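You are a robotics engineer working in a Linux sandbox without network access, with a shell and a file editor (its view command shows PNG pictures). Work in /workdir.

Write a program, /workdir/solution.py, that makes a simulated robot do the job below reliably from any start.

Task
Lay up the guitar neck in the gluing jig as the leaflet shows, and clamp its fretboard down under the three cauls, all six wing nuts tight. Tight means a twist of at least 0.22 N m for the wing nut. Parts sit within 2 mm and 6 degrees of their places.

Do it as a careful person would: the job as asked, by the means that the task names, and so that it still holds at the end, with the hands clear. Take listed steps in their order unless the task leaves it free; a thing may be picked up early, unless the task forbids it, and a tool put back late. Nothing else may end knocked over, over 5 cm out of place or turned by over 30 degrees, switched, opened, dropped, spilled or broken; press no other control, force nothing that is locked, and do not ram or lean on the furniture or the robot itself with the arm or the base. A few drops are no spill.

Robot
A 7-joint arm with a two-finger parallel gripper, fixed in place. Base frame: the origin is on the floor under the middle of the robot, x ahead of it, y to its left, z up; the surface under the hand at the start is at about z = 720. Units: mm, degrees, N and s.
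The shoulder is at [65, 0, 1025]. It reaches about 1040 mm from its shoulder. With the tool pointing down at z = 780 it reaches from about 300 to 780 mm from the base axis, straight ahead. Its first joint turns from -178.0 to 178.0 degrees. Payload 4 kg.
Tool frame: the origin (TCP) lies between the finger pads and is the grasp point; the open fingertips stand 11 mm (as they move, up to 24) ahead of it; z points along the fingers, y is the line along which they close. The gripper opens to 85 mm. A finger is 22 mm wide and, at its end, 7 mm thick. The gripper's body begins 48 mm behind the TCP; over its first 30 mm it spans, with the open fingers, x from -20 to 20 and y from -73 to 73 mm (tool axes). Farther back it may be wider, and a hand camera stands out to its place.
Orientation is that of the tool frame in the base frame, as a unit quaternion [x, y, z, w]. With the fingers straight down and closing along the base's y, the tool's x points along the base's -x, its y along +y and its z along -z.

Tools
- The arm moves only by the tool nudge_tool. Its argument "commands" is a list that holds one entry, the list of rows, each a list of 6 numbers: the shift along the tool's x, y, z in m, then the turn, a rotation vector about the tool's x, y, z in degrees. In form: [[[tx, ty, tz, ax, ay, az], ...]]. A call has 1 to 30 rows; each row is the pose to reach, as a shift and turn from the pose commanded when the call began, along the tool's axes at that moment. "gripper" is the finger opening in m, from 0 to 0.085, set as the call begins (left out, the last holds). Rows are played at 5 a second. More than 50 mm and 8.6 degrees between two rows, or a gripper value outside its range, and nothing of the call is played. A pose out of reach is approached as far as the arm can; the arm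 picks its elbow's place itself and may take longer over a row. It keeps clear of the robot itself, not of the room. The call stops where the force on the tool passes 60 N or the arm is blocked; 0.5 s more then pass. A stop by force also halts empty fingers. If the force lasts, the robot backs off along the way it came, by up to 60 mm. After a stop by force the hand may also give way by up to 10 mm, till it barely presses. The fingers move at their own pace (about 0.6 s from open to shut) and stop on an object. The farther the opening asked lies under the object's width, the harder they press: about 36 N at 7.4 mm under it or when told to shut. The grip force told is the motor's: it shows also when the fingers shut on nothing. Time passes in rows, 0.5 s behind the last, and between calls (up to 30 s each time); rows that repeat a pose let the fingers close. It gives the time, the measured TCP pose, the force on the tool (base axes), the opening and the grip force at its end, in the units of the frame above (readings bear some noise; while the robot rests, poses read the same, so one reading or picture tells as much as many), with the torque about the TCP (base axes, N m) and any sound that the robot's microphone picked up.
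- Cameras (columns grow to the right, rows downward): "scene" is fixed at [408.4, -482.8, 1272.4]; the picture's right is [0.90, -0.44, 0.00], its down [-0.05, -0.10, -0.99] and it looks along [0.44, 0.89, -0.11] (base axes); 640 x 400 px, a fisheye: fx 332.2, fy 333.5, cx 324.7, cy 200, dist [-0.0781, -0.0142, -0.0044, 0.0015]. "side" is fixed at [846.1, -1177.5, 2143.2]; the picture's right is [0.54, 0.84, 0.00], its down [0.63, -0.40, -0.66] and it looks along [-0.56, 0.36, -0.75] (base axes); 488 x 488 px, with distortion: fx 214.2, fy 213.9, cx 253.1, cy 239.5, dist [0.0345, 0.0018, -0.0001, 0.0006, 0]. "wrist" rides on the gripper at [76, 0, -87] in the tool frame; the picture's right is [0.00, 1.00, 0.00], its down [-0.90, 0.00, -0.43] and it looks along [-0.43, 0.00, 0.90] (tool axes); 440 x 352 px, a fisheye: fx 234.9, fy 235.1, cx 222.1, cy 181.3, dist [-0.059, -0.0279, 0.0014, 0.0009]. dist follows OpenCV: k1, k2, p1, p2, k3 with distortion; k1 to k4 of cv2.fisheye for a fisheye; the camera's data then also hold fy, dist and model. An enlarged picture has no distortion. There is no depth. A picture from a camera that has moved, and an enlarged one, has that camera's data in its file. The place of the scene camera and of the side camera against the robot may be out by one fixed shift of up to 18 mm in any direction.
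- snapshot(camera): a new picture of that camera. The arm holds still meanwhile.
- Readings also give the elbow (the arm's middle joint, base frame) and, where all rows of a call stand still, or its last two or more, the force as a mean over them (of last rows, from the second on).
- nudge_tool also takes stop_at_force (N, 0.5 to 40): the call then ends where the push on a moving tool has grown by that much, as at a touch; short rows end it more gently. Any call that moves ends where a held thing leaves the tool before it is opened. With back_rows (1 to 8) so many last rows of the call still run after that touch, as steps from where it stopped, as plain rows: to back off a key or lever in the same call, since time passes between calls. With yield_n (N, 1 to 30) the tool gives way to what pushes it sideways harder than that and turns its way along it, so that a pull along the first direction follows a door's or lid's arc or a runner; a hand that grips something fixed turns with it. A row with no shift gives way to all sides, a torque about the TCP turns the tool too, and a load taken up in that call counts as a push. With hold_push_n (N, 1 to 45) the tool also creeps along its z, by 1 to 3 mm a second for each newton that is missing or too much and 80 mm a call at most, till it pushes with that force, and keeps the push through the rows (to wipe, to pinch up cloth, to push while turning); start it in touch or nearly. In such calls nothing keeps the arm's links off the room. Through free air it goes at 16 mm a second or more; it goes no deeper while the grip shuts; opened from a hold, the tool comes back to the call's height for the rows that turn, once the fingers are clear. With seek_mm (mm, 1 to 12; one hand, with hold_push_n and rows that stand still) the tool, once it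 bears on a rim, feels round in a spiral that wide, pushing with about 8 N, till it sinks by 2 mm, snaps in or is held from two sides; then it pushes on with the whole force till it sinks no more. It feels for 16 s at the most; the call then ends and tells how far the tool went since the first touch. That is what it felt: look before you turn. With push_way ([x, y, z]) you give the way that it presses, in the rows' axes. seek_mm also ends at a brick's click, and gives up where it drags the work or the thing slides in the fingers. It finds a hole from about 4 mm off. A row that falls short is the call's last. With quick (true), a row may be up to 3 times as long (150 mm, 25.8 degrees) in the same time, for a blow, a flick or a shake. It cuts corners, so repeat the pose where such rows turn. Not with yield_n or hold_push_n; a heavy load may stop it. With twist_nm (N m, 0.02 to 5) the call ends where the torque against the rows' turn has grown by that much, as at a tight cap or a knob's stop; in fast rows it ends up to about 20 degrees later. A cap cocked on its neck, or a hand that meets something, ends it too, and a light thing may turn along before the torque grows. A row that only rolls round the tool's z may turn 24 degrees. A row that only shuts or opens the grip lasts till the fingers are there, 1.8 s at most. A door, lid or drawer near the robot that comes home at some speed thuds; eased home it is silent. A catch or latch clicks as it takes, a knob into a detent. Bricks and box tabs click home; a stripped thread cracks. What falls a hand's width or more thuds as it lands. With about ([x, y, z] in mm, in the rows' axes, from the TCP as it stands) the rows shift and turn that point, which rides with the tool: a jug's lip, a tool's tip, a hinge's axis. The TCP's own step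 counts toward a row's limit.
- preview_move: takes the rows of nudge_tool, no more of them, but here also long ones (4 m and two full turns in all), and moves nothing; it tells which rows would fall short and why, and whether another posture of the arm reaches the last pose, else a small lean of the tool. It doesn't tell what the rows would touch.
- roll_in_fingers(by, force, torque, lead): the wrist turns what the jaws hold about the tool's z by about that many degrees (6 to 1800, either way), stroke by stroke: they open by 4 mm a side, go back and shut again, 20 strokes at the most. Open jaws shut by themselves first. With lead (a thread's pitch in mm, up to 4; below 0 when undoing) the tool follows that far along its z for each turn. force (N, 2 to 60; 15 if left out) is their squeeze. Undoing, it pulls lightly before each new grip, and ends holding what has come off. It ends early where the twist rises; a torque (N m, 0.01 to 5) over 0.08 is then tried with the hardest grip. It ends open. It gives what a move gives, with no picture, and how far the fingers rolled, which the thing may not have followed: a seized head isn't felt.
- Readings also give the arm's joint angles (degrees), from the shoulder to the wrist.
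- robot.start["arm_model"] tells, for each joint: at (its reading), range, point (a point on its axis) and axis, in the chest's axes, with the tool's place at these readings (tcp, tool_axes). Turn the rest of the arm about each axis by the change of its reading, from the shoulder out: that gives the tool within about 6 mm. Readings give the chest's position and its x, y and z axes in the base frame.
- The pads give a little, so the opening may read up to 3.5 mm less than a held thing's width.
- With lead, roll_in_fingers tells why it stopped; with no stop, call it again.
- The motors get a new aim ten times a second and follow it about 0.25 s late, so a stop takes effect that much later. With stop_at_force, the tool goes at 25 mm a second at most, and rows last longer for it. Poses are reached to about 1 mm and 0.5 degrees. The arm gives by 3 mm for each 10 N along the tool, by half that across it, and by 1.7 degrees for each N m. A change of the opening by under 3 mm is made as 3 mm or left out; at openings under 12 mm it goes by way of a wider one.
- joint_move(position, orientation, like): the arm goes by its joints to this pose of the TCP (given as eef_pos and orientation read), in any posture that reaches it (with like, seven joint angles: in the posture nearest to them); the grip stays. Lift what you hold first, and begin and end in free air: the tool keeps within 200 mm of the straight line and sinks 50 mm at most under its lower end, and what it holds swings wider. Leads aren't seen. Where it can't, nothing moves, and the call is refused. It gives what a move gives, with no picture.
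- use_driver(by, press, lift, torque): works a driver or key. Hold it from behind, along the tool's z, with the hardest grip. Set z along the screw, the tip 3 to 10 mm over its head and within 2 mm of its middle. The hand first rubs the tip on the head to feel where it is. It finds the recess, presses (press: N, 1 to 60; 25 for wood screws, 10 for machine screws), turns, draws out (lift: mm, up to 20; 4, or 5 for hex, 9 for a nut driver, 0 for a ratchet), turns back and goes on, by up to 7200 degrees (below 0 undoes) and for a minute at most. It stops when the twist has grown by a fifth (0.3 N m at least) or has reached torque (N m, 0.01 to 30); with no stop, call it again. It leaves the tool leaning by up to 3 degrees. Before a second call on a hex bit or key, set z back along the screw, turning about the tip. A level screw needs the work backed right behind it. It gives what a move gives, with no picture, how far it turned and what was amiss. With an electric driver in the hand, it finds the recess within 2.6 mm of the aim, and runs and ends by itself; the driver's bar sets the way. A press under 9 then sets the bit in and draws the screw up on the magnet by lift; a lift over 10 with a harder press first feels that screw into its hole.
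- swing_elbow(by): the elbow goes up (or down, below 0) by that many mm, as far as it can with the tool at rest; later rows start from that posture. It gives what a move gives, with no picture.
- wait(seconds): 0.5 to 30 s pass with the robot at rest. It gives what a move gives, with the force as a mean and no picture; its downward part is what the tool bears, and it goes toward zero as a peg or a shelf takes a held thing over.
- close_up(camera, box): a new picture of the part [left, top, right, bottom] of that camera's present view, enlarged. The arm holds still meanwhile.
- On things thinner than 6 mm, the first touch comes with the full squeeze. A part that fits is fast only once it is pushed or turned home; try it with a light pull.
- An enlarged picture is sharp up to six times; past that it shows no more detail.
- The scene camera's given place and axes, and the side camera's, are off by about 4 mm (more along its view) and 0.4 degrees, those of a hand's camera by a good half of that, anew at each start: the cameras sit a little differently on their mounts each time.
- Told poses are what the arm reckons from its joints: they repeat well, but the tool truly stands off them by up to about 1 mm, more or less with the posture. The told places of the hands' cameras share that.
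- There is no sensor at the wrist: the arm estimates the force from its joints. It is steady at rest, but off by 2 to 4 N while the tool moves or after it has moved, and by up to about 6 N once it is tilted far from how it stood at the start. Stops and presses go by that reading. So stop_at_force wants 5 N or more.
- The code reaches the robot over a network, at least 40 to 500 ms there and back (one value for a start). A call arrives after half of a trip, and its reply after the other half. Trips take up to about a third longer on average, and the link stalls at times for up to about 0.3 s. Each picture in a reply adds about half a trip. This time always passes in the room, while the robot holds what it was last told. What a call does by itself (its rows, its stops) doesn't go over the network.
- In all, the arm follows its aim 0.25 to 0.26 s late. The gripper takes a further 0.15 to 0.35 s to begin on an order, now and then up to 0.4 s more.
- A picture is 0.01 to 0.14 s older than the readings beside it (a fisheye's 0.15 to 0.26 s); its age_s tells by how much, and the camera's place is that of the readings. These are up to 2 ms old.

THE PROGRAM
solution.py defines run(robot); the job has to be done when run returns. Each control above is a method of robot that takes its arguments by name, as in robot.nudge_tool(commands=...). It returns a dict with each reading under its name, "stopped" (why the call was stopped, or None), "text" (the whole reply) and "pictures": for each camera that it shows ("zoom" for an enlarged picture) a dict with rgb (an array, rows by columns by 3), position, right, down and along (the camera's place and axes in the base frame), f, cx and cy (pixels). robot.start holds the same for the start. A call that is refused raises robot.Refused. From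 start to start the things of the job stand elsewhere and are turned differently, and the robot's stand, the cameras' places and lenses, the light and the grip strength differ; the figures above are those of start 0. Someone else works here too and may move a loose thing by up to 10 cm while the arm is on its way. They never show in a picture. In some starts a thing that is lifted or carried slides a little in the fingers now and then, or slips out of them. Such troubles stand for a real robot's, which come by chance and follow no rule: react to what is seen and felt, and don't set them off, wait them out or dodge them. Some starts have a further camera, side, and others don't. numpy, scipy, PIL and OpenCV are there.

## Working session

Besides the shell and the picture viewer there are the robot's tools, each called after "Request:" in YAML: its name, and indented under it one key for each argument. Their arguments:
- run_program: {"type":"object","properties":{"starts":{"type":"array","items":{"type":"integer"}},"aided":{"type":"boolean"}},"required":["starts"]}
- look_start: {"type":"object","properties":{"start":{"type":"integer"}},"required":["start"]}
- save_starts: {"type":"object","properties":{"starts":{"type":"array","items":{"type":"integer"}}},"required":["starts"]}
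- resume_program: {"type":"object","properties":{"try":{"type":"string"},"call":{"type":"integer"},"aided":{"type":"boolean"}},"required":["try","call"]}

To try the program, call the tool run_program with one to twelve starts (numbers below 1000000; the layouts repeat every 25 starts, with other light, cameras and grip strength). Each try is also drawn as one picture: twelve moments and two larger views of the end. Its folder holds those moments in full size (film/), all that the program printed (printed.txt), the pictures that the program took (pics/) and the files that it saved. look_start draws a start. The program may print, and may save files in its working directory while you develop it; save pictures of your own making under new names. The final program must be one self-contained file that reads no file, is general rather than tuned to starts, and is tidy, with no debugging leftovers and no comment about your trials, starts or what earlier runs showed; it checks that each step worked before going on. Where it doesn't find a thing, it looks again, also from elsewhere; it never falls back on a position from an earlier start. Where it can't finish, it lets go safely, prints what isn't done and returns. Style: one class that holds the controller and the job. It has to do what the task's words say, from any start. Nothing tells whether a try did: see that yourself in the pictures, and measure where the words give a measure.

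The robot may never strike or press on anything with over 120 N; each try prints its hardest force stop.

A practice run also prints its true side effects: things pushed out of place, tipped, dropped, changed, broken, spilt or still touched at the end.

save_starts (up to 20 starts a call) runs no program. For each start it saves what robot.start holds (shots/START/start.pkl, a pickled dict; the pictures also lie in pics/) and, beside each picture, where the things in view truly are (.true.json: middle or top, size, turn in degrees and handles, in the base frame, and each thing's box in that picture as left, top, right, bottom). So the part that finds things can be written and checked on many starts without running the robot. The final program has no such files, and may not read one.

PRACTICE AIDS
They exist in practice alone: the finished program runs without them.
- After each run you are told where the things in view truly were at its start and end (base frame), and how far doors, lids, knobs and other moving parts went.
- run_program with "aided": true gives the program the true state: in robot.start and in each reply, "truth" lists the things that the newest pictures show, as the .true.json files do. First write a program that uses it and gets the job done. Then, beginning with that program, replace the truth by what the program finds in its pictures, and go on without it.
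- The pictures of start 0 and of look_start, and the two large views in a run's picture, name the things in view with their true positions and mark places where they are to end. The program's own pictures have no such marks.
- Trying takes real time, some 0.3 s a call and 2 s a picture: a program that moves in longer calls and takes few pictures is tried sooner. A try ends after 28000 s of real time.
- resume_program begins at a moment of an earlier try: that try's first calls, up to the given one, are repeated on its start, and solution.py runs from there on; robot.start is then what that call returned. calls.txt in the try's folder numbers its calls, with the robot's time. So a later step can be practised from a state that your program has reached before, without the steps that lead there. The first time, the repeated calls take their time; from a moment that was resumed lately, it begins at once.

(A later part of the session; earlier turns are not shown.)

```bash
cd /workdir; cat src/e_parts.py src/f_plan.py
```

```text
    # ------------------------------------------------------------------ finding parts

    @property
    def placed(self):
        return [part for part in self.parts if part.placed]

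    def bare_bench(self, view):
        """The pixels of an enlarged picture that look at the bench's top, away from the jig and the leaflet."""
        picture, camera = view.picture, self.camera(view)
        height, width = view.hidden.shape
        rays = grid((np.arange(width) - picture['cx']) / picture['f'], (np.arange(height) - picture['cy']) / picture['f'], 1)
        rays = rays @ camera[:3, :3].T
        ground = camera[:3, 3] - rays * camera[2, 3] / np.minimum(rays[..., 2:], -0.01)
        return on_bench(ground, -8) & ~on_jig(ground) & ~view.hidden

    def tones(self, view):
        """Brightness, red over green and green over blue, each against the bench close by."""
        colour = view.log - self.bench_colour
        bare, field = self.bare_bench(view), np.zeros(3, np.float32)
        for allowed, darkest in ((0.16, -0.6), (0.07, -0.25), (0.05, -0.15)):
            rest = colour - field
            bench = bare & (np.linalg.norm(np.diff(rest), axis=-1) < allowed) & (rest.mean(axis=-1) > darkest)
            if bench.mean() < 0.03:
                break
            field = np.median(colour[bench], axis=0)
            if allowed < 0.1:
                weight = bench[..., None].astype(np.float32)
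                total = cv2.blur(cv2.blur(np.dstack([colour * weight, weight]), (71, 71)), (71, 71))
                field = (total[..., :3] + 0.01 * field) / (total[..., 3:] + 0.01)
        red, green, blue = np.moveaxis(colour - field, -1, 0)
        return (red + green + blue) / 3, red - green, green - blue

    def image_of(self, sort, view):
        """How much each pixel looks like a sort of part; NaN under the fingers."""
        if not hasattr(view, 'tones'):
            view.tones, view.images = self.tones(view), {}
        if sort.name not in view.images:
            image = likeness(sort, *view.tones)
            if sort is NUT:
                image = self.with_glints(view, image)
            view.images[sort.name] = np.where(view.hidden, np.nan, image).astype(np.float32)
        return view.images[sort.name]

    def with_glints(self, view, brass):
        """Brass that mirrors a lamp shows nearly white: adds the bright patches close to its yellow."""
        light, red, _ = view.tones
        scale = view.picture['f'] / self.camera(view)[2, 3]
        near = ndimage.distance_transform_edt(brass < 0.6) < 17 * scale
        glint = near * ramp(light + red, 0.08, 0.2) * ramp(np.exp(view.log[..., 0]), 210, 245)
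        return cv2.morphologyEx(np.maximum(brass, glint), cv2.MORPH_CLOSE, np.ones((3, 3)))

    def from_above(self, images, views, ground):
        """Images' values on a grid of places, each from the view that sees it most steeply."""
        top, best = np.zeros(ground.shape[:2], np.float32), np.full(ground.shape[:2], np.inf)
        for image, view in zip(images, views):
            values = sample(image, self.pixels(view, ground))
            slant = np.linalg.norm(ground[..., :2] - self.camera(view)[:2, 3], axis=-1)
            better = np.isfinite(values) & (slant < best)
            top[better], best[better] = values[better], slant[better]
        return top

    def spot(self, sort, views, area, known):
        """Places in an area where a part of this sort may lie, the likeliest first."""
        long = sort.long
        step = 2.0 if long else 1.0
        ground = grid(np.arange(area[0], area[1], step), np.arange(area[2], area[3], step))
        floors = cv2.morphologyEx(height_map(self.placed), cv2.MORPH_OPEN, np.ones((20, 20)))
        floors = np.where(on_jig(ground), height_at(floors, ground), 8 if long else 0)
        ground[..., 2] = floors + (8 if sort is NUT else sort.size[2] * 0.8)
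        top = self.from_above([self.image_of(sort, view) for view in views], views, ground)
        half = int((np.linalg.norm(sort.size) / 2 + 12) / step)
        options = [(rest, yaw) for rest in sort.rests[:None if sort in (NUT, BONE) else 1] for yaw in
                   np.arange(0, 360 if sort in (BOARD, NUT) else 180, 0.75 if long else 5 if sort is CAUL else 10)]
        best, choice = np.zeros(top.shape, np.float32), np.zeros(top.shape, int)
        for index, (rest, yaw) in enumerate(options):
            pose = resting(sort, rest, 0, 0, yaw, 0)
            outlines = [(apply(pose, piece)[:, :2] / step + half) * 3 for piece in sort.pieces]
            mask = filled(outlines, (6 * half + 1,) * 2)[::3, ::3]
            template = ring_template(mask, 2 / step, 5 / step, yaw if sort in (CAUL, BONE) else None)
            score = cv2.filter2D(top, -1, template, borderType=cv2.BORDER_CONSTANT)
            choice[score > best] = index
            best = np.maximum(best, score)
        best *= on_bench(ground, 20) * np.where(on_jig(ground), 0.7, 1)
        found = []
        for part in known:
            if part.kind in (sort, CAUL, NUT, BONE) or not on_jig(centre(part)):
                best[covers(part, ground, 7 if sort is STRIP else 2)] = 0
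        while best.max() > 0.25 and len(found) < sort.count + 3:
            row, column = np.unravel_index(best.argmax(), best.shape)
            rest, yaw = options[choice[row, column]]
            pose = resting(sort, rest, *ground[row, column, :2], yaw, floors[row, column])
            found.append(SimpleNamespace(kind=sort, pose=pose, placed=False, score=best[row, column]))
            best[covers(found[-1], ground, [sort.size[0] / 2.2 if long else 8, 8])] = 0
        return found

    def fit_part(self, part, views, doubt, reaches):
        """Moves a part's pose onto its edges in pictures. Gives the share of its outline that fits."""
        sort, axes = part.kind, level_axes(part)
        pieces = shown_pieces(sort, part.pose)

        def place(change, view):
            return inverse(self.camera(view)) @ axes @ from_step(change) @ inverse(axes) @ part.pose

        sights = [(view, self.image_of(sort, view), lambda view, pose: silhouette(pieces, view, pose)) for view in views]
        change, share = self.fit(sights, place, doubt, reaches)
        part.pose = axes @ from_step(change) @ inverse(axes) @ part.pose
        return share

    def overlap(self, part, views):
        """How well a part's outline parts its likeness from the surroundings, 1 at best."""
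        scores = []
        for view in views:
            image = self.image_of(part.kind, view)
            mask = filled([self.pixels(view, apply(part.pose, piece)) for piece in shown_pieces(part.kind, part.pose)], image.shape)
            distance = ndimage.distance_transform_edt(~mask) * self.camera(view)[2, 3] / view.picture['f']
            inside, ring = image[mask], image[(distance > 0) & (distance < 3)]
            if np.isfinite(inside).sum() > 50:
                scores.append(np.nanmean(inside) - np.nanmean(ring))
        return np.mean(scores) if scores else 0.0

    def runs_on(self, part, views):
        """Whether what looks like a part goes on beyond both its ends, as the bench's rim does."""
        images, beyond = [self.image_of(part.kind, view) for view in views], part.kind.size[0] / 2 + np.arange(3, 9)
        ends = [apply(level_axes(part), grid(sign * beyond, [-1, 0, 1], top_of(part) - centre(part)[2])) for sign in (-1, 1)]
        return min(self.from_above(images, views, end).mean() for end in ends) > 0.6 * part.score

    def find_ends(self, part, views):
        """Slides a long part's pose along its length until both its ends lie on the ends that show."""
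        sort, half = part.kind, int(part.kind.size[0] / 2)
        core = apply(part.pose, grid(np.arange(-half - 40, half + 41), np.linspace(-0.3, 0.3, 5) * sort.size[1], sort.middle[2]))
        profile = np.nan_to_num(self.from_above([self.image_of(sort, view) - 0.4 for view in views], views, core)).mean(axis=0)
        match = np.convolve(profile, np.ones(2 * half + 1), 'valid')
        part.pose = part.pose @ move(x=match.argmax() - 40)

    def shows_cork(self, caul, views):
        """Whether the middle of a caul's upper face is darker and browner than its ends."""
        images = [(light - red - yellow).astype(np.float32) for light, red, yellow in (view.tones for view in views)]
        face = caul.pose @ move(*CAUL.middle) @ move(z=8 * caul.pose[2, 2].round())
        middle, ends = (self.from_above(images, views, apply(face, grid(xs, np.array([-8, -7, 7, 8])))).mean(axis=0)
                        for xs in (np.arange(-29, 30), np.r_[-57:-35, 36:58]))
        return np.percentile(middle, 90) < np.median(ends) - 0.15

    def ways_to_lie(self, guess):
        sort, (x, y, _), yaw = guess.kind, centre(guess), heading(level_axes(guess)[:3, 0])
        for rest in sort.rests:
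            for flip in (0, 180) if sort is NUT and rest[2, 2] < 0.9 else (0,):
                pose = resting(sort, rest, x, y, yaw + flip, bottom(guess))
                yield pose
                if sort is CAUL:
                    seat = seated(SimpleNamespace(kind=sort, pose=pose), height_map(self.placed))
                    if (apart(seat, pose) > 4).any():
                        yield seat

    def settle(self, guess, views):
        """Fits a part to close pictures from each way in which it may lie, and gives the best."""
        sort, fits = guess.kind, []
        for pose in self.ways_to_lie(guess):
            part = SimpleNamespace(kind=sort, pose=pose, placed=False)
            if sort is NUT:
                self.fit_part(part, views, [4, 4, 2, 5, 3, 10], [3, 2, 1.5])
                part.share = self.fit_part(part, views, [4, 4, 3, 10, 8, 10], [1.5, 1, 0.7, 0.6])
            else:
                self.fit_part(part, views, [8, 3, 3, 0.01, 5 if sort is CAUL else 0.01, 3],
                              [6, 4, 2] if sort.long else [5, 3, 2] if sort is CAUL else [3, 2])
                if sort.long:
                    self.find_ends(part, views)
                part.share = self.fit_part(part, views, [2, 2, 2, 0.3, 1, 1], [1.5, 1, 0.7, 0.6])
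            wrong_way_up = sort is CAUL and abs(pose[2, 2]) > 0.5 and self.shows_cork(part, views) != (pose[2, 2] < 0)
            part.score = 0 if wrong_way_up else self.overlap(part, views)
            fits.append(part)
        return max(fits, key=lambda part: part.score + part.share)

    def survey(self, shift=0.0):
        """Looks over the whole bench for the parts that are still loose."""
        places = [(x + shift, y) for y, way in ((-10, 1), (-200, -1)) for x in (290, 10, -250, -510)[::way]]
        views = [self.look((x, y, 10), 310, 330, side=90) for x, y in places]
        if self.bench_colour is None:
            self.bench_colour = np.median(np.vstack([view.log[self.bare_bench(view)][::7] for view in views]), axis=0)
        self.parts, self.doubtful, self.surveyed = self.placed, [], True
        for sort in KINDS:
            wanted = sort.count - sum(part.kind is sort for part in self.placed)
            if wanted:
                found = self.spot(sort, views, (-660, 460, -340, 150), self.parts)
                self.parts += found[:wanted]
                self.doubtful += found[wanted:]

    def close_views(self, guess):
        sort, middle = guess.kind, centre(guess)
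        if sort.long:
            side = self.outward(middle)
            across = side + wrap(heading(guess.pose[:3, 0]) + 90 - side, 180)
            ends = apply(guess.pose, [(sign * (sort.size[0] / 2 - 20), 0, sort.size[2]) for sign in (-1, 1)])
            return [self.look(end, 130, 210, across, 10 + slant, slant) for end in ends
                    for slant in (0, 22 if np.linalg.norm(apply(self.frame, end)[:2] - self.shoulder[:2]) > 520 else -22)]
        size = sort.size[0] + 45
        return [self.look(middle, size, 170 + size / 3),
                self.look(middle, size, 170 + size / 3, self.outward(middle) + 60, 25, 25)]

    def measure(self, guess):
        """The part that lies at or near a guess, from close pictures; None if it does not show."""
        sort, views = guess.kind, self.close_views(guess)
        known = [other for other in self.parts if other is not guess]
        part = self.settle(guess, views)
        if part.share < 0.85 and not sort.long:
            area = np.repeat(centre(guess)[:2], 2) + np.array([-1, 1, -1, 1]) * (sort.size[0] / 2 + 40)
            fits = [part] + [self.settle(other, views) for other in self.spot(sort, views, area, known)[:1]]
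            part = max(fits, key=lambda fit: fit.score + fit.share)
        if part.share < 0.6 or part.score < 0.4 or sort is not NUT and self.runs_on(part, views):
            return None
        if sort is ROD:
            self.face_rod(part, views)
        under = [other for other in known if top_of(other) < bottom(part) + 5]
        seat = seated(part, cv2.erode(height_map(under), np.ones((5, 5))))
        sunk = apply(seat, sort.middle)[2] - centre(part)[2]
        if sunk > 11:
            return None
        if abs(sunk) < (3 if on_jig(centre(part)) else 4 if sort in (NUT, BONE) else 8):
            part.pose = seat
            self.fit_part(part, views, [1, 1, 0.01, 0.01, 0.01, 1], [1, 0.6])
        self.parts = known + [part]
        return part

    def face_rod(self, rod, views):
        """Turns a rod's pose so that its brass block is at its -x end."""
        brass = []
        for sign in (-1, 1):
            beyond = apply(rod.pose, grid(sign * np.arange(204, 217), np.arange(-3, 4), ROD.middle[2]))
            images = [(view.tones[0] + view.tones[1] + view.tones[2]).astype(np.float32) for view in views]
            brass.append(self.from_above(images, views, beyond).mean())
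        if brass[1] > brass[0]:
            rod.pose = rod.pose @ move(*ROD.middle) @ turn(*180 * rod.pose[2, :3].round()) @ move(*-ROD.middle)

    def locate(self, sort):
        """The loose part of a sort that lies on the jig, or else is easiest to take, measured from close by."""
        for attempt, shift in enumerate((0, 0, 45, -45)):
            if attempt or not self.surveyed:
                self.survey(shift)
            loose = [part for part in self.parts if part.kind is sort and not part.placed]
            loose.sort(key=lambda part: min([grasp.cost for grasp in self.free_grasps(part)], default=99)
                       - 50 * on_jig(apply(part.pose, sort.corners)).any())
            for guess in loose + [part for part in self.doubtful if part.kind is sort] if attempt else loose[:1]:
                part = self.measure(guess)
                if part:
                    return part
        raise Trouble(f'no {sort.name} was found')

    # ------------------------------------------------------------------ planning

    def obstacles(self, part):
        return widened(height_map([other for other in self.parts if other is not part]))

    def working_strain(self, pose):
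        """The strain at a pose that the hand comes down to from the height at which it travels."""
        return max(self.strain(pose), self.strain(move(z=TRAVEL_Z - pose[2, 3]) @ pose) - 0.04)

    def lifts(self, pose, width, opening, obstacles):
        """For each margin, how far a hand at a pose has to be raised to be clear of everything."""
        points = apply(pose, hand_points(round(width), round(opening)))
        headroom = np.clip(points[:, 2] - points[:, 2].min() - 15, 0, 5)
        return np.maximum((height_at(obstacles, points) - points[:, 2] + headroom).max(axis=1), 0)

    def free_grasps(self, part, closings=(0,)):
        """The grasps that hold and for which there is room, with the opening to come in by, the cheapest first."""
        obstacles, free = self.obstacles(part), []
        for grasp in grasp_poses(part, closings):
            strain, options = self.working_strain(grasp.pose), []
            for room, tightness in ((14, 0), (8, 0.4), (5, 1.2)) if strain <= 1 else ():
                lifts = self.lifts(grasp.pose, grasp.width, grasp.width + room, obstacles)
                for lift, index in zip(*np.unique(lifts, return_index=True)):
                    if lift < part.kind.size[2] - 2:
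                        width, depth = pinch(part, move(z=lift) @ grasp.pose, grasp.width)
                        if depth > 2.1:
                            options.append((tightness + MARGIN_COSTS[index] + 2 / depth + lift / 10, room, lift, width))
                if not lifts[0]:
                    break
            if options:
                cost, room, lift, width = min(options)
                grasp.pose, grasp.opening = move(z=lift) @ grasp.pose, grasp.width + room
                grasp.square &= width > grasp.width - 2
                grasp.width, grasp.cost = width, grasp.cost + cost + strain ** 2
                free.append(grasp)
        return sorted(free, key=lambda grasp: grasp.cost)

    def plan(self, part, options, goals, slack):
        """The cheapest of some grasps with one of some goals for the part; None if no pair will do.

        The slack is how far above its goal the part may be let go.
        """
        obstacles, best = self.obstacles(part), None
        for grasp in options:
            if best and grasp.cost >= best.cost:
                break
            poses = np.array(goals).reshape(-1, 4, 4) @ inverse(part.pose) @ grasp.pose
            for goal, pose in zip(goals, poses):
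                if pose[2, 2] < -0.45 and (strain := self.working_strain(pose)) <= 1:
                    lifts = self.lifts(pose, grasp.width, grasp.width + 9, obstacles)
                    cost = np.where(lifts <= slack + 0.1, MARGIN_COSTS + lifts / 10, np.inf).min()
                    cost += grasp.cost + strain ** 2 + 1 + pose[2, 2] + 5 * (1 - goal[2, 2]) * (goal[2, 2] > 0.8)
                    if cost < (best.cost if best else np.inf):
                        way = self.way(grasp.pose, pose, 45.0)
                        cost += len(way) / 50
                        if cost < (best.cost if best else np.inf) and max(map(self.strain, way)) < 1.05:
                            best = SimpleNamespace(grasp=grasp, goal=goal, cost=cost)
        return best

    def plan_upright(self, part):
        """A plan that stands a part on a spare place.

        A wing nut rights itself from a small tilt. An overturned caul is tipped over an edge, onto its next face.
        A bar that lies flat is pinched by a rolled hand: a strip swings upright between the pads, the rod is rolled on.
        """
        sort, rests = part.kind, [np.eye(4)]
        square = [grasp for grasp in self.free_grasps(part, (0, 90) if sort is BONE else (0,)) if grasp.square]
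        if sort is NUT and not upright(part):
            rests += [turn(y=20), turn(y=30)]
        if sort is CAUL and not upright(part):
            roll = heading(part.pose[2, [2, 1]])
            rests = [turn(x=roll - np.sign(roll) * (60 if abs(roll) > 135 else 54))]
        if sort.long and not upright(part):
            square = [grasp for grasp in square if abs(grasp.pose[2, 1]) > 0.5]
            rests = [turn(x=half + sign * (50 if sort is STRIP else 22)) for half in (0, 180) for sign in (-1, 1)]
        return self.plan(part, square, [pose for rest in rests for pose in self.spare_places(part, rest)], 5.0)

    def plan_aside(self, part, limit):
        """A plan that stands a part on a spare place. Where that costs more than a limit, it is only laid there."""
        sort, plan = part.kind, self.plan_upright(part)
        if plan and plan.cost < limit:
            return plan
        options = self.free_grasps(part, range(0, 180, 15) if sort in (NUT, BONE) else (0,))
        as_it_lies = turn(*to_step(inverse(level_axes(part)) @ part.pose)[3:])
        rest = ON_WING_TIPS if sort is NUT and not upright(part) else as_it_lies
        home, places, costs = part.pose, self.spare_places(part, rest)[:24], []
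        for part.pose in places:
            onward = self.plan_upright(part)
            costs.append(onward.cost if onward else 99)
        part.pose = home
        places = [pose for pose, cost in zip(places, costs) if cost < min(costs) + 0.7]
        shifted = [resting(sort, as_it_lies, *apply(pose, sort.middle)[:2], heading((pose @ inverse(rest))[:3, 0]), 0)
                   for pose in places if not sort.long]
        for grasps, goals in (([grasp for grasp in options if grasp.square], places), (options, shifted)):
            other = self.plan(part, grasps, goals, 4.0)
            if other and (not plan or other.cost + 1.5 < plan.cost):
                return other
        return plan or self.plan(part, options, self.spare_places(part, as_it_lies), 4.0)

    def spare_places(self, part, rest):
        """Free places that the arm reaches with ease, as poses in a given rest: on the bench, or on the rack for a long part."""
        heights, poses = self.obstacles(part)[0], []
        places, floor = product((-75, -125, -25), (-170, -130, -190), range(0, 360, 30)), 0
        if part.kind.long:
            rack = [(y, 0) for y in RIDGES_Y] + [(-178, -10.5), (-178, 10.5)]
            places, floor = [(-75, y, yaw + flip) for y, yaw in rack for flip in (0, 180)], RACK_TOP + 1.5
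        for x, y, yaw in places:
            pose = resting(part.kind, rest, x, y, yaw, floor)
            if height_at(heights, apply(pose, part.kind.skin * (1 if floor else [1.3, 1.3, 1]))).max() <= floor:
                poses.append(pose)
        return poses

    def plan_push(self, part):
        """The poses between which the shut fingertips push a part into the open; None if there is no way."""
        heights = height_map([other for other in self.parts if other is not part])
        others, everything = widened(heights), self.obstacles(None)
        room = ndimage.distance_transform_edt(heights < bottom(part) + 3)
        skin, middle = apply(part.pose, part.kind.skin), np.r_[centre(part)[:2], bottom(part) + 2]

        def hindrance(step):
            rubs = np.mean([height_at(heights, skin + step * share) > skin[:, 2] + 1 for share in np.linspace(0.1, 1, 9)])
            return 40 * rubs - min(height_at(room, middle + step), 45) / 10

        steps = [step for step in np.c_[circle(0, 0, 45, 24), np.zeros(24)] if on_bench(middle + step, -45)]
        plans = []
        for step, side, lean in product(steps, range(0, 360, 30), (0, 15)):
            poses = [fingertip_pose(middle + step * share, side, lean) for share in np.arange(6, -13, -1) / 10]
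            lifts = np.maximum.accumulate([self.lifts(pose, 0, 0, others)[2] for pose in poses])
            for pose, lift in zip(poses[8:], lifts[8:]):
                start, over, end = (move(z=lift) @ stop for stop in (pose, poses[6], poses[0]))
                if not self.lifts(start, 0, 0, everything)[2]:
                    purchase, strain = self.lifts(over, 0, 0, everything)[3], max(map(self.working_strain, (start, end)))
                    if purchase > 3 and strain <= 1:
                        plans.append((hindrance(step) + 15 / purchase + strain, start, end))
                    break
        return min(plans, key=lambda plan: plan[0])[1:] if plans else None
```

```bash
cd /workdir; cat src/g_handle.py src/h_job.py
```

```text
    # ------------------------------------------------------------------ handling parts

    def lower(self, goal, pace=8.0, guard=18.0):
        """Moves the hand to a goal at which it may press lightly. Gives how far short of it the hand stays."""
        self.line(goal, pace, rest=2, touching=True, stop_at_force=guard)
        return self.tool[2, 3] - goal[2, 3]

    def rise(self, height):
        goal = move(z=height) @ self.aim
        if self.line(goal, 12.0) and ('left the tool' not in self.reply['stopped'] or self.line(goal, 12.0)):
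            raise Trouble('the hand was held back as it rose')

    def feel(self, x, y, height, depth=4.0):
        """The height at which the shut fingertips touch, at a place where about a height is expected."""
        poses = [fingertip_pose((x, y, height), side, lean) for lean in (0, 10, 20, 30)
                 for side in ((90, -90) if not lean else (self.outward((x, y)), 90))]
        pose = min(poses, key=lambda pose: max(self.working_strain(pose), 0.8))
        self.travel(move(z=16) @ pose, gripper=0.0)
        self.lower(move(z=-depth) @ pose, 4.0)
        touched = apply(self.tool, FINGERTIPS)[:, 2].min()
        self.rise(20)
        return touched

    def holds(self):
        sort, width = self.held.part.kind, self.held.width
        narrowest = min(width, sort.size[1]) if sort.long else width
        return max(narrowest - 4.5, 0.7) < self.gap < width + 2

    def take(self, part, grasp):
        """Takes a part by a grasp, after a last look at it, and lifts it."""
        sort, grip = part.kind, inverse(grasp.pose) @ part.pose
        back = grasp.pose[2, :3] * [32, 0, 32]
        self.travel(grasp.pose @ move(*back), gripper=grasp.opening / 1000)
        target = apply(grasp.pose, (0, 0, 20)) if sort.long else centre(part)
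        share = self.fit_part(part, [self.shoot(target, min(sort.size[0], 100) + 35)], [1, 1, 0.01, 0.01, 0.01, 0.3 if sort.long else 1], [2, 1, 0.6])
        if share < (0.4 if sort is NUT else 0.68):
            raise Trouble(f'the {sort.name} is no longer where it was')
        pose = part.pose @ inverse(grip)
        if sort is NUT and not upright(part):
            if self.lower(move(z=-2.5) @ pose, 6.0) > 5:
                raise Trouble(f'the fingers did not get down beside the {sort.name}')
            pose = move(z=self.tool[2, 3] - pose[2, 3] + 0.3) @ pose
            self.play([pose] * 2, touching=True)
        elif self.line(pose, 8.0, rest=2, stop_at_force=12) or abs(self.tool[2, 3] - pose[2, 3]) > 1.5:
            raise Trouble(f'the fingers did not get down beside the {sort.name}')
        self.set_fingers(max(grasp.width - 10, 0) if grasp.square else 0)
        shift = inverse(self.tool)[:3, :3] @ (pose[:3, 3] - self.tool[:3, 3])
        self.held = SimpleNamespace(part=part, grip=move(shift[0], 0, shift[2]) @ grip, home=pose,
                                    width=grasp.width if grasp.square else max(self.gap, 2))
        if not self.holds() or np.linalg.norm(shift) > 6:
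            self.held = None
            raise Trouble(f'the fingers did not shut on the {sort.name}')
        self.astray = True
        self.rise(25)
        if self.tool[2, 3] < pose[2, 3] + 18:
            self.held = None
            raise Trouble(f'the {sort.name} is caught')

    def carry(self, pose):
        """Brings the part in the hand to a pose."""
        self.travel(pose @ inverse(self.held.grip))
        if not self.holds():
            raise Trouble(f'the {self.held.part.kind.name} has slipped out')

    def let_go(self, pose):
        """Opens the hand on a part that now has a pose, and goes up."""
        self.held.part.pose = pose
        sideways = abs(self.aim[2, 1]) > 0.5
        self.set_fingers(min(self.gap + (4 if sideways else 12), 85))
        self.held = None
        if sideways:
            self.line(self.aim @ move(z=-20), 3.0)
        self.rise(35)

    def set_down(self, pose):
        self.carry(move(z=20) @ pose)
        self.lower(move(z=-2.5) @ pose @ inverse(self.held.grip), 3.0)
        self.play([move(z=self.tool[2, 3] - self.aim[2, 3]) @ self.aim] * 2, touching=True)
        self.let_go(pose)

    def press_flat(self, nut):
        """Presses down both wings of a nut that has rolled over, till it lies on their tips. Tells whether there was room."""
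        obstacles, along = self.obstacles(nut), heading(nut.pose[:3, 1])
        for lean, side in product((0, 20, -20, 30, -30), (90, -90)):
            x, y, _ = apply(nut.pose, (0, 0, 16 if lean else 25))
            pose = fingertip_pose((x, y, bottom(nut) + 2.5), along + side, lean)
            if self.working_strain(pose) <= 1 and not self.lifts(pose, FORK, FORK, obstacles)[2]:
                self.travel(move(z=30) @ pose, gripper=FORK / 1000)
                self.lower(pose, 4.0)
                self.rise(25)
                return True
        return False

    def clear_out(self, part, limit):
        """Brings a part that lies badly to where it lies better. Where it is hard to take, it is pushed into the open."""
        plan = self.plan_aside(part, limit)
        push = not part.kind.long and (not plan or plan.grasp.cost > 5) and self.plan_push(part)
        if push:
            start, end = push
            self.travel(move(z=25) @ start, gripper=0.0)
            if self.lower(start, 4.0, 10.0) < 1.5 and not self.line(end, 4.0, touching=True, stop_at_force=15):
                part.pose = move(*0.6 * (end - start)[:3, 3]) @ part.pose
            self.rise(25)
        elif plan:
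            self.take(part, plan.grasp)
            self.set_down(plan.goal)
        else:
            raise Trouble(f'the hand has no room to take the {part.kind.name}')

    def fetch(self, sort, goals, slack=0.0):
        """Takes a part of a sort in such a way that it can go to one of the goals, and gives that goal.

        A part that lies badly for that is first stood on a spare place, or else just moved there.
        """
        part, pressed = self.locate(sort), False
        for moved in range(7):
            if upright(part):
                options = [grasp for grasp in self.free_grasps(part)
                           if grasp.square and not grasp.closing and not (sort is NUT and grasp.offset)]
                plan = self.plan(part, options, goals, slack)
                if plan and (plan.cost < 4.5 or moved):
                    self.take(part, plan.grasp)
                    return plan.goal
            pressed = sort is NUT and rolled(part) and not pressed and self.press_flat(part)
            if not pressed:
                self.clear_out(part, 4.5 + moved)
            part = self.measure(part) or self.locate(sort)
        raise Trouble(f'the {sort.name} does not come to lie well')

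    # ------------------------------------------------------------------ the steps of the job

    def press_part(self, poses):
        """Plays poses of the part in the hand, which may touch. Gives the pose at which it ends."""
        if self.run_rows([pose @ inverse(self.held.grip) for pose in poses + poses[-1:]], touching=True, stop_at_force=25):
            raise Trouble(f'the {self.held.part.kind.name} met something')
        return self.tool @ self.held.grip

    def finish(self, goal):
        """Lets go of a part in its place, and gives the part."""
        part = self.held.part
        part.placed, self.astray = True, False
        self.let_go(goal)
        return part

    def left_at(self, sort, goal):
        """The part that an earlier try has laid at a goal, or that has slipped from the fingers into it."""
        if not self.surveyed:
            self.survey()
        for part in self.parts if self.astray else self.placed:
            along, across, _ = abs(apply(inverse(goal), centre(part)) - sort.middle)
            askew = abs(wrap(heading((inverse(goal) @ part.pose)[:3, 0]), 180))
            if part.kind is sort and along < sort.size[0] / 30 + 4 and across < 5 and askew < 12:
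                part.pose, part.placed, self.astray = goal, True, False
                return part
        return None

    def reject(self, part):
        part.placed = False
        raise Trouble(f'the {part.kind.name} does not sit in its place')

    def check_top(self, part, places, top):
        """Feels whether a part's top is as low as it should be."""
        for x, y in places:
            height = self.feel(x, y, top)
            print('   feel', round(height, 1))
            if abs(height - top) > 1.3:
                self.reject(part)

    def lay_bar(self, sort, x, y):
        seat = move(x, y, NECK_TOP - sort.size[2])
        bar = self.left_at(sort, seat) or self.dip_into_channel(sort, seat)
        self.check_top(bar, [(x + along, y) for along in (0, 175, -175)], NECK_TOP)

    def dip_into_channel(self, sort, seat):
        """Dips a bar's heel end into its channel, slides it to the channel's end and lays it down."""
        goal = self.fetch(sort, [seat] if sort is ROD else [seat, seat @ turn(z=180)], sort.bite + 1)
        heel = seat @ move(x=sort.size[0] / 2)
        lever = heel[0, 3] - apply(goal @ inverse(self.held.grip), (0, 0, 20))[0]
        shares = np.linspace(0, 1, 27)

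        def dipped(along, across, up, pitch=3.0, yaw=0.0):
            return move(along, across, up) @ heel @ turn(y=pitch, z=yaw) @ inverse(heel) @ goal

        def find_end(up):
            """Where the heel end is held back as it slides along; None if it meets nothing."""
            for along in (4, 8):
                reached = self.press_part([dipped(step, 0, up) for step in np.arange(along - 8, along + 1, 2)])
                end = (reached @ inverse(dipped(0, 0, up)) @ heel)[0, 3] - heel[0, 3]
                print('   along', along, round(end, 2))
                if along - end > 1.5:
                    return end
            self.press_part([dipped(step, 0, up) for step in (4, -1, -6)])
            return None

        self.carry(dipped(-6, 0, 13))
        for sway, up in ((1.5, 4), (3.0, 0), (3.0, -4)):
            self.press_part([dipped(-6, sway * np.sin(3 * np.pi * share), up + 4 - 4 * share) for share in shares])
            if (end := find_end(up)) is not None:
                break
        else:
            raise Trouble(f'the {sort.name} did not find its channel')
        bite = sort.size[2] - apply(inverse(self.held.grip), FINGERTIPS)[:, 2].min()
        last = np.degrees((bite + 0.3 - (up - 1)) / lever)
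        self.press_part([dipped(end - 1.2, 0, up - min(3 * share, 1), 3 + (last - 3) * share, 0.2 * np.sin(4 * np.pi * share))
                         for share in shares])
        print('   short', round(self.tool[2, 3] - self.aim[2, 3], 2), 'bite', round(bite, 1), 'pitch', round(last, 1))
        if self.tool[2, 3] - self.aim[2, 3] > 2.2:
            raise Trouble(f'the {sort.name} did not go down into its channel')
        return self.finish(goal)

    def work_in(self, goal, entry, end, offsets):
        """Lowers the part in the hand through an entry to an end, both heights over its goal.

        Where it rests on the entry, it tries the next of some offsets: x, y and a turn about z.
        """
        for x, y, yaw in offsets:
            pose = move(x, y) @ goal @ turn(z=yaw)
            height = self.press_part([move(z=up) @ pose for up in (entry + 1.5, entry + 1.5, entry - 1, entry - 3.5)])[2, 3] - goal[2, 3]
            if height > entry - 2: print('   poke', x, y, yaw, round(height, 2))
            if height < entry - 2:
                self.lower(move(z=end - 3) @ pose @ inverse(self.held.grip), 3.0, 12)
                height = (self.tool @ self.held.grip)[2, 3] - goal[2, 3]
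                if abs(height - end) > 0.8: print('   down', round(height, 2))
                if height < end + max(1.2, (entry - end) / 4):
                    return
            self.line(move(z=entry + 1.5) @ pose @ inverse(self.held.grip), 5.0, rest=0, touching=True)
        raise Trouble(f'the {self.held.part.kind.name} does not go into its place')

    def put_in(self, sort, goals, entry, end, offsets):
        """Fetches a part and works it into its place, at any of some goals, unless it is there already."""
        part = self.left_at(sort, goals[0])
        if not part:
            goal = self.fetch(sort, goals, 2.5 * end)
            self.carry(move(z=entry + 9) @ goal)
            self.work_in(goal, entry, end, offsets)
            part = self.finish(goal)
        return part

    def lay_board(self):
        board = self.put_in(BOARD, [move(7.95, 0, NECK_TOP)], 4, 0, search(1.1, 2.4, 0.3))
        self.check_top(board, [(-195, 0), (210, 0)], BOARD_TOP)

    def stand_bone(self):
        goals = [move(-224.8, 0, 36.5) @ turn(z=yaw) for yaw in (90, -90)]
        bone = self.put_in(BONE, goals, 9.5, 2, [(x, 0, 0) for x in (0, -0.7, 0.7, -1.4, 1.4, -2.1, 2.1)])
        self.check_top(bone, [(-227, 0)], 48.7)
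        self.square_up(bone)

    def check_bone(self):
        """The bone nut stands loose, and a part that falls may knock it aside: looks, and sets it right if so."""
        for bone in [part for part in self.placed if part.kind is BONE]:
            views, seen = [self.look(centre(bone), 110, 210)], SimpleNamespace(kind=BONE, pose=bone.pose)
            self.find_ends(seen, views)
            share = self.fit_part(seen, views, [1, 1, 0.01, 0.01, 0.01, 1], [2, 1, 0.6])
            print('   bone', round(share, 2), (centre(seen) - centre(bone)).round(2))
            if share > 0.7 and (apart(seen.pose, bone.pose) < (1.7, 4)).all():
                return
        self.stand_bone()

    def square_up(self, bone):
        """Brings the bone nut's ends flush with the fretboard's sides, by shutting the fingers on both."""
        place = (centre(bone)[0] - 2, 0, HEAD_TOP + 1.3 - tip_length(0) + tip_length(44))
        poses = [fingertip_pose(place, side, lean) for lean in (0, 10, -10, 20, -20) for side in (0, 180)]
        pose = min(poses, key=lambda pose: max(self.working_strain(pose), 0.8))
        self.travel(move(z=20) @ pose, gripper=0.068)
        if self.lower(pose, guard=10.0) < 1.5:
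            self.set_fingers(41)
        flush = abs(self.gap - 44) < 1.5 and abs(self.tool[2, 3] - pose[2, 3]) < 2
        print('   squared', self.gap, self.reply['grip_force'], (self.tool - pose)[:3, 3].round(1))
        self.set_fingers(self.gap + 10)
        self.rise(25)
        if not flush:
            self.reject(bone)

    def lay_caul(self, x):
        goals = [move(x, 0, BOARD_TOP) @ turn(z=yaw) for yaw in (90, -90)]
        caul = self.put_in(CAUL, goals, STUD_TOP - BOARD_TOP, 0, search(1.8, 4, 2.0))
        self.check_top(caul, [(x, 0)], CAUL_TOP)
```

```bash
cd /workdir; cat src/i_nuts.py src/j_work.py; cat dev/t45.py; cat dev/state.py | head -c 300
```

```text
    # ------------------------------------------------------------------ the wing nuts

    def nut_on(self, stud):
        return next((part for part in self.placed if part.kind is NUT and np.allclose(part.pose[:2, 3], stud)), None)

    def over_stud(self, stud, height, opening):
        """The hand on a stud's axis, leaning as far as its reach asks, with the fingertips' middle at a height."""
        for lean in range(0, 33, 2):
            pose = move(*stud, height + 5) @ tool_pose((0, 0, 0), self.outward(stud), lean) @ move(z=5 - tip_length(opening))
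            if self.working_strain(pose) < 0.93:
                break
        return pose

    def wing_roll(self, nut):
        """The hand's roll at which a nut's wings lie between the fingers, with the most room to turn on."""
        roll = self.outward(nut.pose[:2, 3]) - heading(nut.pose[:3, 1])
        return (roll + ROLL_LIMIT) % 180 - ROLL_LIMIT

    def straddle(self, nut):
        """Sets the fingers astride a nut's wings. Gives the hand's pose without its roll, and that roll."""
        stud = nut.pose[:2, 3]
        base = self.over_stud(stud, nut.pose[2, 3] + 2, FORK)
        droop = np.hypot(11, FORK / 2 + 7.5) * np.linalg.norm(base[:2, 2])
        base = self.over_stud(stud, max(nut.pose[2, 3] + 2, CAUL_TOP + 2.5 + droop), FORK)
        over = move(z=nut.pose[2, 3] + 24 + droop - apply(base, (0, 0, tip_length(FORK)))[2]) @ base
        for _ in range(3):
            roll = self.wing_roll(nut)
            if np.linalg.norm((self.aim - base)[:3, 3]) < 5 and abs(self.gap - FORK) < 10:
                last = to_step(inverse(base) @ self.aim)[5] - 8
                swing = [over @ turn(z=angle) for angle in np.linspace(last, roll, int(abs(last - roll) / 22) + 2)]
                poses = path(self.aim, base @ turn(z=last)) + path(base @ turn(z=last), swing[0], 14) + swing
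            else:
                self.travel(over @ turn(z=roll), gripper=FORK / 1000)
                poses = [over @ turn(z=roll)]
            self.run_rows(poses + path(poses[-1], base @ turn(z=roll), 8) + [base @ turn(z=roll)], gripper=FORK / 1000)
            if np.linalg.norm((self.tool - base)[:3, 3]) < 3:
                return base, roll
            print('   not astride', to_step(inverse(base) @ self.tool).round(1))
            self.rise(25)
            nut.pose = nut.pose @ turn(z=60)
        raise Trouble('the fingers did not get astride a wing nut')

    def stroke(self, nut, angle, twist, pace):
        """Turns a nut on by an angle at most. Gives how far it went, and whether the twist ended the stroke."""
        base, first = self.straddle(nut)
        last = min(first + fork_play(FORK) + angle, ROLL_LIMIT)
        rolls = np.r_[np.linspace(first, last, min(int((last - first) / pace) + 2, 29))[1:], last]
        stopped = self.play([base @ turn(z=roll) for roll in rolls], touching=True, twist_nm=twist)
        reached = to_step(inverse(base) @ self.tool)
        turned = reached[5] - first - fork_play(self.gap)
        nut.pose = move(z=-turned * PITCH / 360) @ nut.pose @ turn(z=-turned)
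        if stopped or np.linalg.norm(reached[:3]) > 3:
            print('   stroke', round(turned), stopped, self.reply['ft_torque'][2], self.gap, self.reply['grip_force'], reached[:3].round(1), round(nut.pose[2, 3], 1))
        if np.linalg.norm(reached[:3]) > 8:
            raise Trouble('the fingers slid off a wing nut')
        return turned, stopped and 'torque' in self.reply['stopped']

    def leave_nut(self):
        self.line(self.aim @ turn(z=-8), touching=True)
        self.rise(25)

    def run_down(self, nut, angle):
        """Turns a nut by an angle, or until it seats."""
        while angle > 5:
            turned, seated = self.stroke(nut, angle, RUNNING_TWIST, 22.0)
            angle = 0 if seated else angle - max(turned, 10)
        self.leave_nut()

    def feel_nut(self, nut):
        """The height of a nut's foot, from a touch on the tops of its wings."""
        stud, roll = nut.pose[:2, 3], wrap(self.wing_roll(nut) + 90, 180)
        pose = self.over_stud(stud, nut.pose[2, 3] + 20, 23) @ turn(z=roll)
        self.travel(move(z=16) @ pose, gripper=0.023)
        self.lower(move(z=-4) @ pose, 4.0)
        tips = self.tool @ move(z=tip_length(23))
        peaks = apply(nut.pose, [(0, -15.4, 0), (0, 15.4, 0)])[:, :2]
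        touched = tips[2, 3] - ((peaks - tips[:2, 3]) @ tips[:2, 2] / tips[2, 2]).max()
        missed = self.tool[2, 3] - self.aim[2, 3] < 1.2
        self.rise(20)
        print('   nut height', round(touched - 20, 1), 'reckoned', round(nut.pose[2, 3], 1), 'lean', round(np.degrees(np.arccos(-pose[2, 2]))), 'MISSED' * int(missed))
        return None if missed else touched - 20

    def fit_nut(self, stud):
        """Sets a wing nut on a stud and runs it down to just over the caul."""
        nut = self.nut_on(stud)
        if not nut:
            goal = self.fetch(NUT, [move(*stud, THREAD_TOP) @ turn(z=yaw) for yaw in range(0, 360, 15)])
            self.carry(move(z=16) @ goal)
            self.work_in(goal, STUD_TOP - THREAD_TOP, 0, search(1.4, 4))
            nut = self.finish(goal)
        angle = max(nut.pose[2, 3] - CAUL_TOP - 2, 0) / PITCH * 360
        self.run_down(nut, angle + (90 - self.wing_roll(nut) - angle) % 180)
        height = self.feel_nut(nut)
        if height is None:
            nut.placed = False
            raise Trouble('the wing nut is not on its stud')
        nut.pose[2, 3] = height
        if height > CAUL_TOP + 4:
            raise Trouble('the wing nut has not run down its thread')
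        self.run_down(nut, (height - CAUL_TOP - 0.3) / PITCH * 360)

    def tighten(self, x):
        """Tightens a caul's two nuts by turns, until neither gives any more."""
        nuts = [self.nut_on((x, y)) for y in (-STUD_Y, STUD_Y)]
        firm = 0
        for nut in nuts * 12:
            turned, stopped = self.stroke(nut, 100, TIGHT_TWIST, 6.0)
            self.leave_nut()
            firm = firm + 1 if stopped and turned < 15 else 0
            if firm == 2 and max(abs(nut.pose[2, 3] - CAUL_TOP) for nut in nuts) < 1.8:
                return
        raise Trouble('a wing nut does not get tight on its caul')


    # ------------------------------------------------------------------ the whole job

    def measure_up(self):
        self.mount_error = np.eye(4)
        self.find_jig()
        self.measure_jig()

    def steps(self):
        """The leaflet's steps, in their order."""
        steps = [('finding the jig', self.measure_up), ('the truss rod', self.lay_bar, ROD, 5.7, 0)]
        steps += [('a carbon strip', self.lay_bar, STRIP, 10, y) for y in (14, -14)]
        steps += [('the fretboard', self.lay_board), ('the bone nut', self.stand_bone)]
        steps += [('a caul', self.lay_caul, x) for x in CAUL_X]
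        for x in CAUL_X:
            steps += [('a wing nut', self.fit_nut, (x, y)) for y in (STUD_Y, -STUD_Y)]
            steps += [('tightening a pair of wing nuts', self.tighten, x)]
        steps += [('checking a pair of wing nuts', self.tighten, x) for x in CAUL_X]
        return steps + [('checking the bone nut', self.check_bone)]

    def put_back(self):
        """Sets the part in the hand down where it came from, or failing that, right under the hand."""
        try:
            self.rise(40)
            self.set_down(self.held.home @ self.held.grip)
        except Trouble:
            if self.held:
                self.lower(move(z=-self.aim[2, 3]) @ self.aim, guard=10.0)

    def get_clear(self):
        """Empties the hand and raises it."""
        if self.held and self.holds():
            self.put_back()
        self.held = None
        if self.tool[2, 3] < TRAVEL_Z - 10:
            self.set_fingers(min(self.gap + 10, 85))
            self.rise(40)

    def attempt(self, step, *arguments):
        """Tries a step until it works. Tells whether it did."""
        for attempt in range(ATTEMPTS):
            try:
                if attempt:
                    self.get_clear()
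                step(*arguments)
                return True
            except (Trouble, self.robot.Refused) as trouble:
                print(f'Trouble: {trouble}.')
                self.surveyed = False
        return False

    def withdraw(self):
        self.get_clear()
        self.travel(self.lookout(self.outward(self.tool[:3, 3])), gripper=0.085)

    def work(self):
        steps = self.steps()
        while steps and self.attempt(*steps[0][1:]):
            steps.pop(0)
        self.attempt(self.withdraw)
        if steps:
            print('Not done: ' + ', '.join(name for name, *_ in steps) + '.')
        else:
            print('The neck is laid up, and all six wing nuts are tight.')


def run(robot):
    NeckJob(robot).work()
from off import *
for run in ('036_start50','036_start51','036_start54','036_start55'):
    ns=sorted(int(f.split('state')[-1][:-4]) for f in glob.glob(f'/workdir/runs/{run}/state*.pkl'))
    j=from_state(run,ns[1]); out=[]; base=[q for q in j.parts if q.kind is not ROD]
    for y,yaw in ((-147.5,0),(-178,10.5),(-178,-10.5),(-184,10.5)):
        p=SimpleNamespace(kind=ROD,pose=resting(ROD,turn(x=90),-75,y,yaw,13.5),placed=False); j.parts=base+[p]
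        G=[g for g in j.free_grasps(p) if abs(g.pose[2,1])>.5]
        pl=j.plan_upright(p)
        out.append(f'{len(G)}:'+('-' if not pl else f'{pl.cost:.1f}({pl.grasp.opening-pl.grasp.width:.0f} {np.degrees(np.arcsin(pl.grasp.pose[2,1])):.0f} {pl.goal[1,3]:.0f} {(pl.goal@inverse(p.pose)@pl.grasp.pose)[2,2]:.2f})'))
    p=SimpleNamespace(kind=ROD,pose=resting(ROD,turn(x=90),0,-6,5,40),placed=False); j.parts=base+[p]; pl=j.plan_aside(p,4.5)
    print(run,*out, pl and apply(pl.goal,ROD.middle))
STATE = b'gASVewUAAAAAAAB9lCiMBWZyYW1llIwWbnVtcHkuX2NvcmUubXVsdGlhcnJheZSMDF9yZWNvbnN0cnVjdJSTlIwFbnVtcHmUjAduZGFycmF5lJOUSwCFlEMBYpSHlFKUKEsBSwRLBIaUaAWMBWR0eXBllJOUjAJmOJSJiIeUUpQoSwOMATyUTk5OSv////9K/////0sAdJRiiUOAe9VpD8eT5j8oZQ5Nbq3mP/Q6pHLuGDa/hBElpT5ffkDEHq0bbq3mvxAokjrHk+Y/gak9OomvNz90vh9Rfk
```

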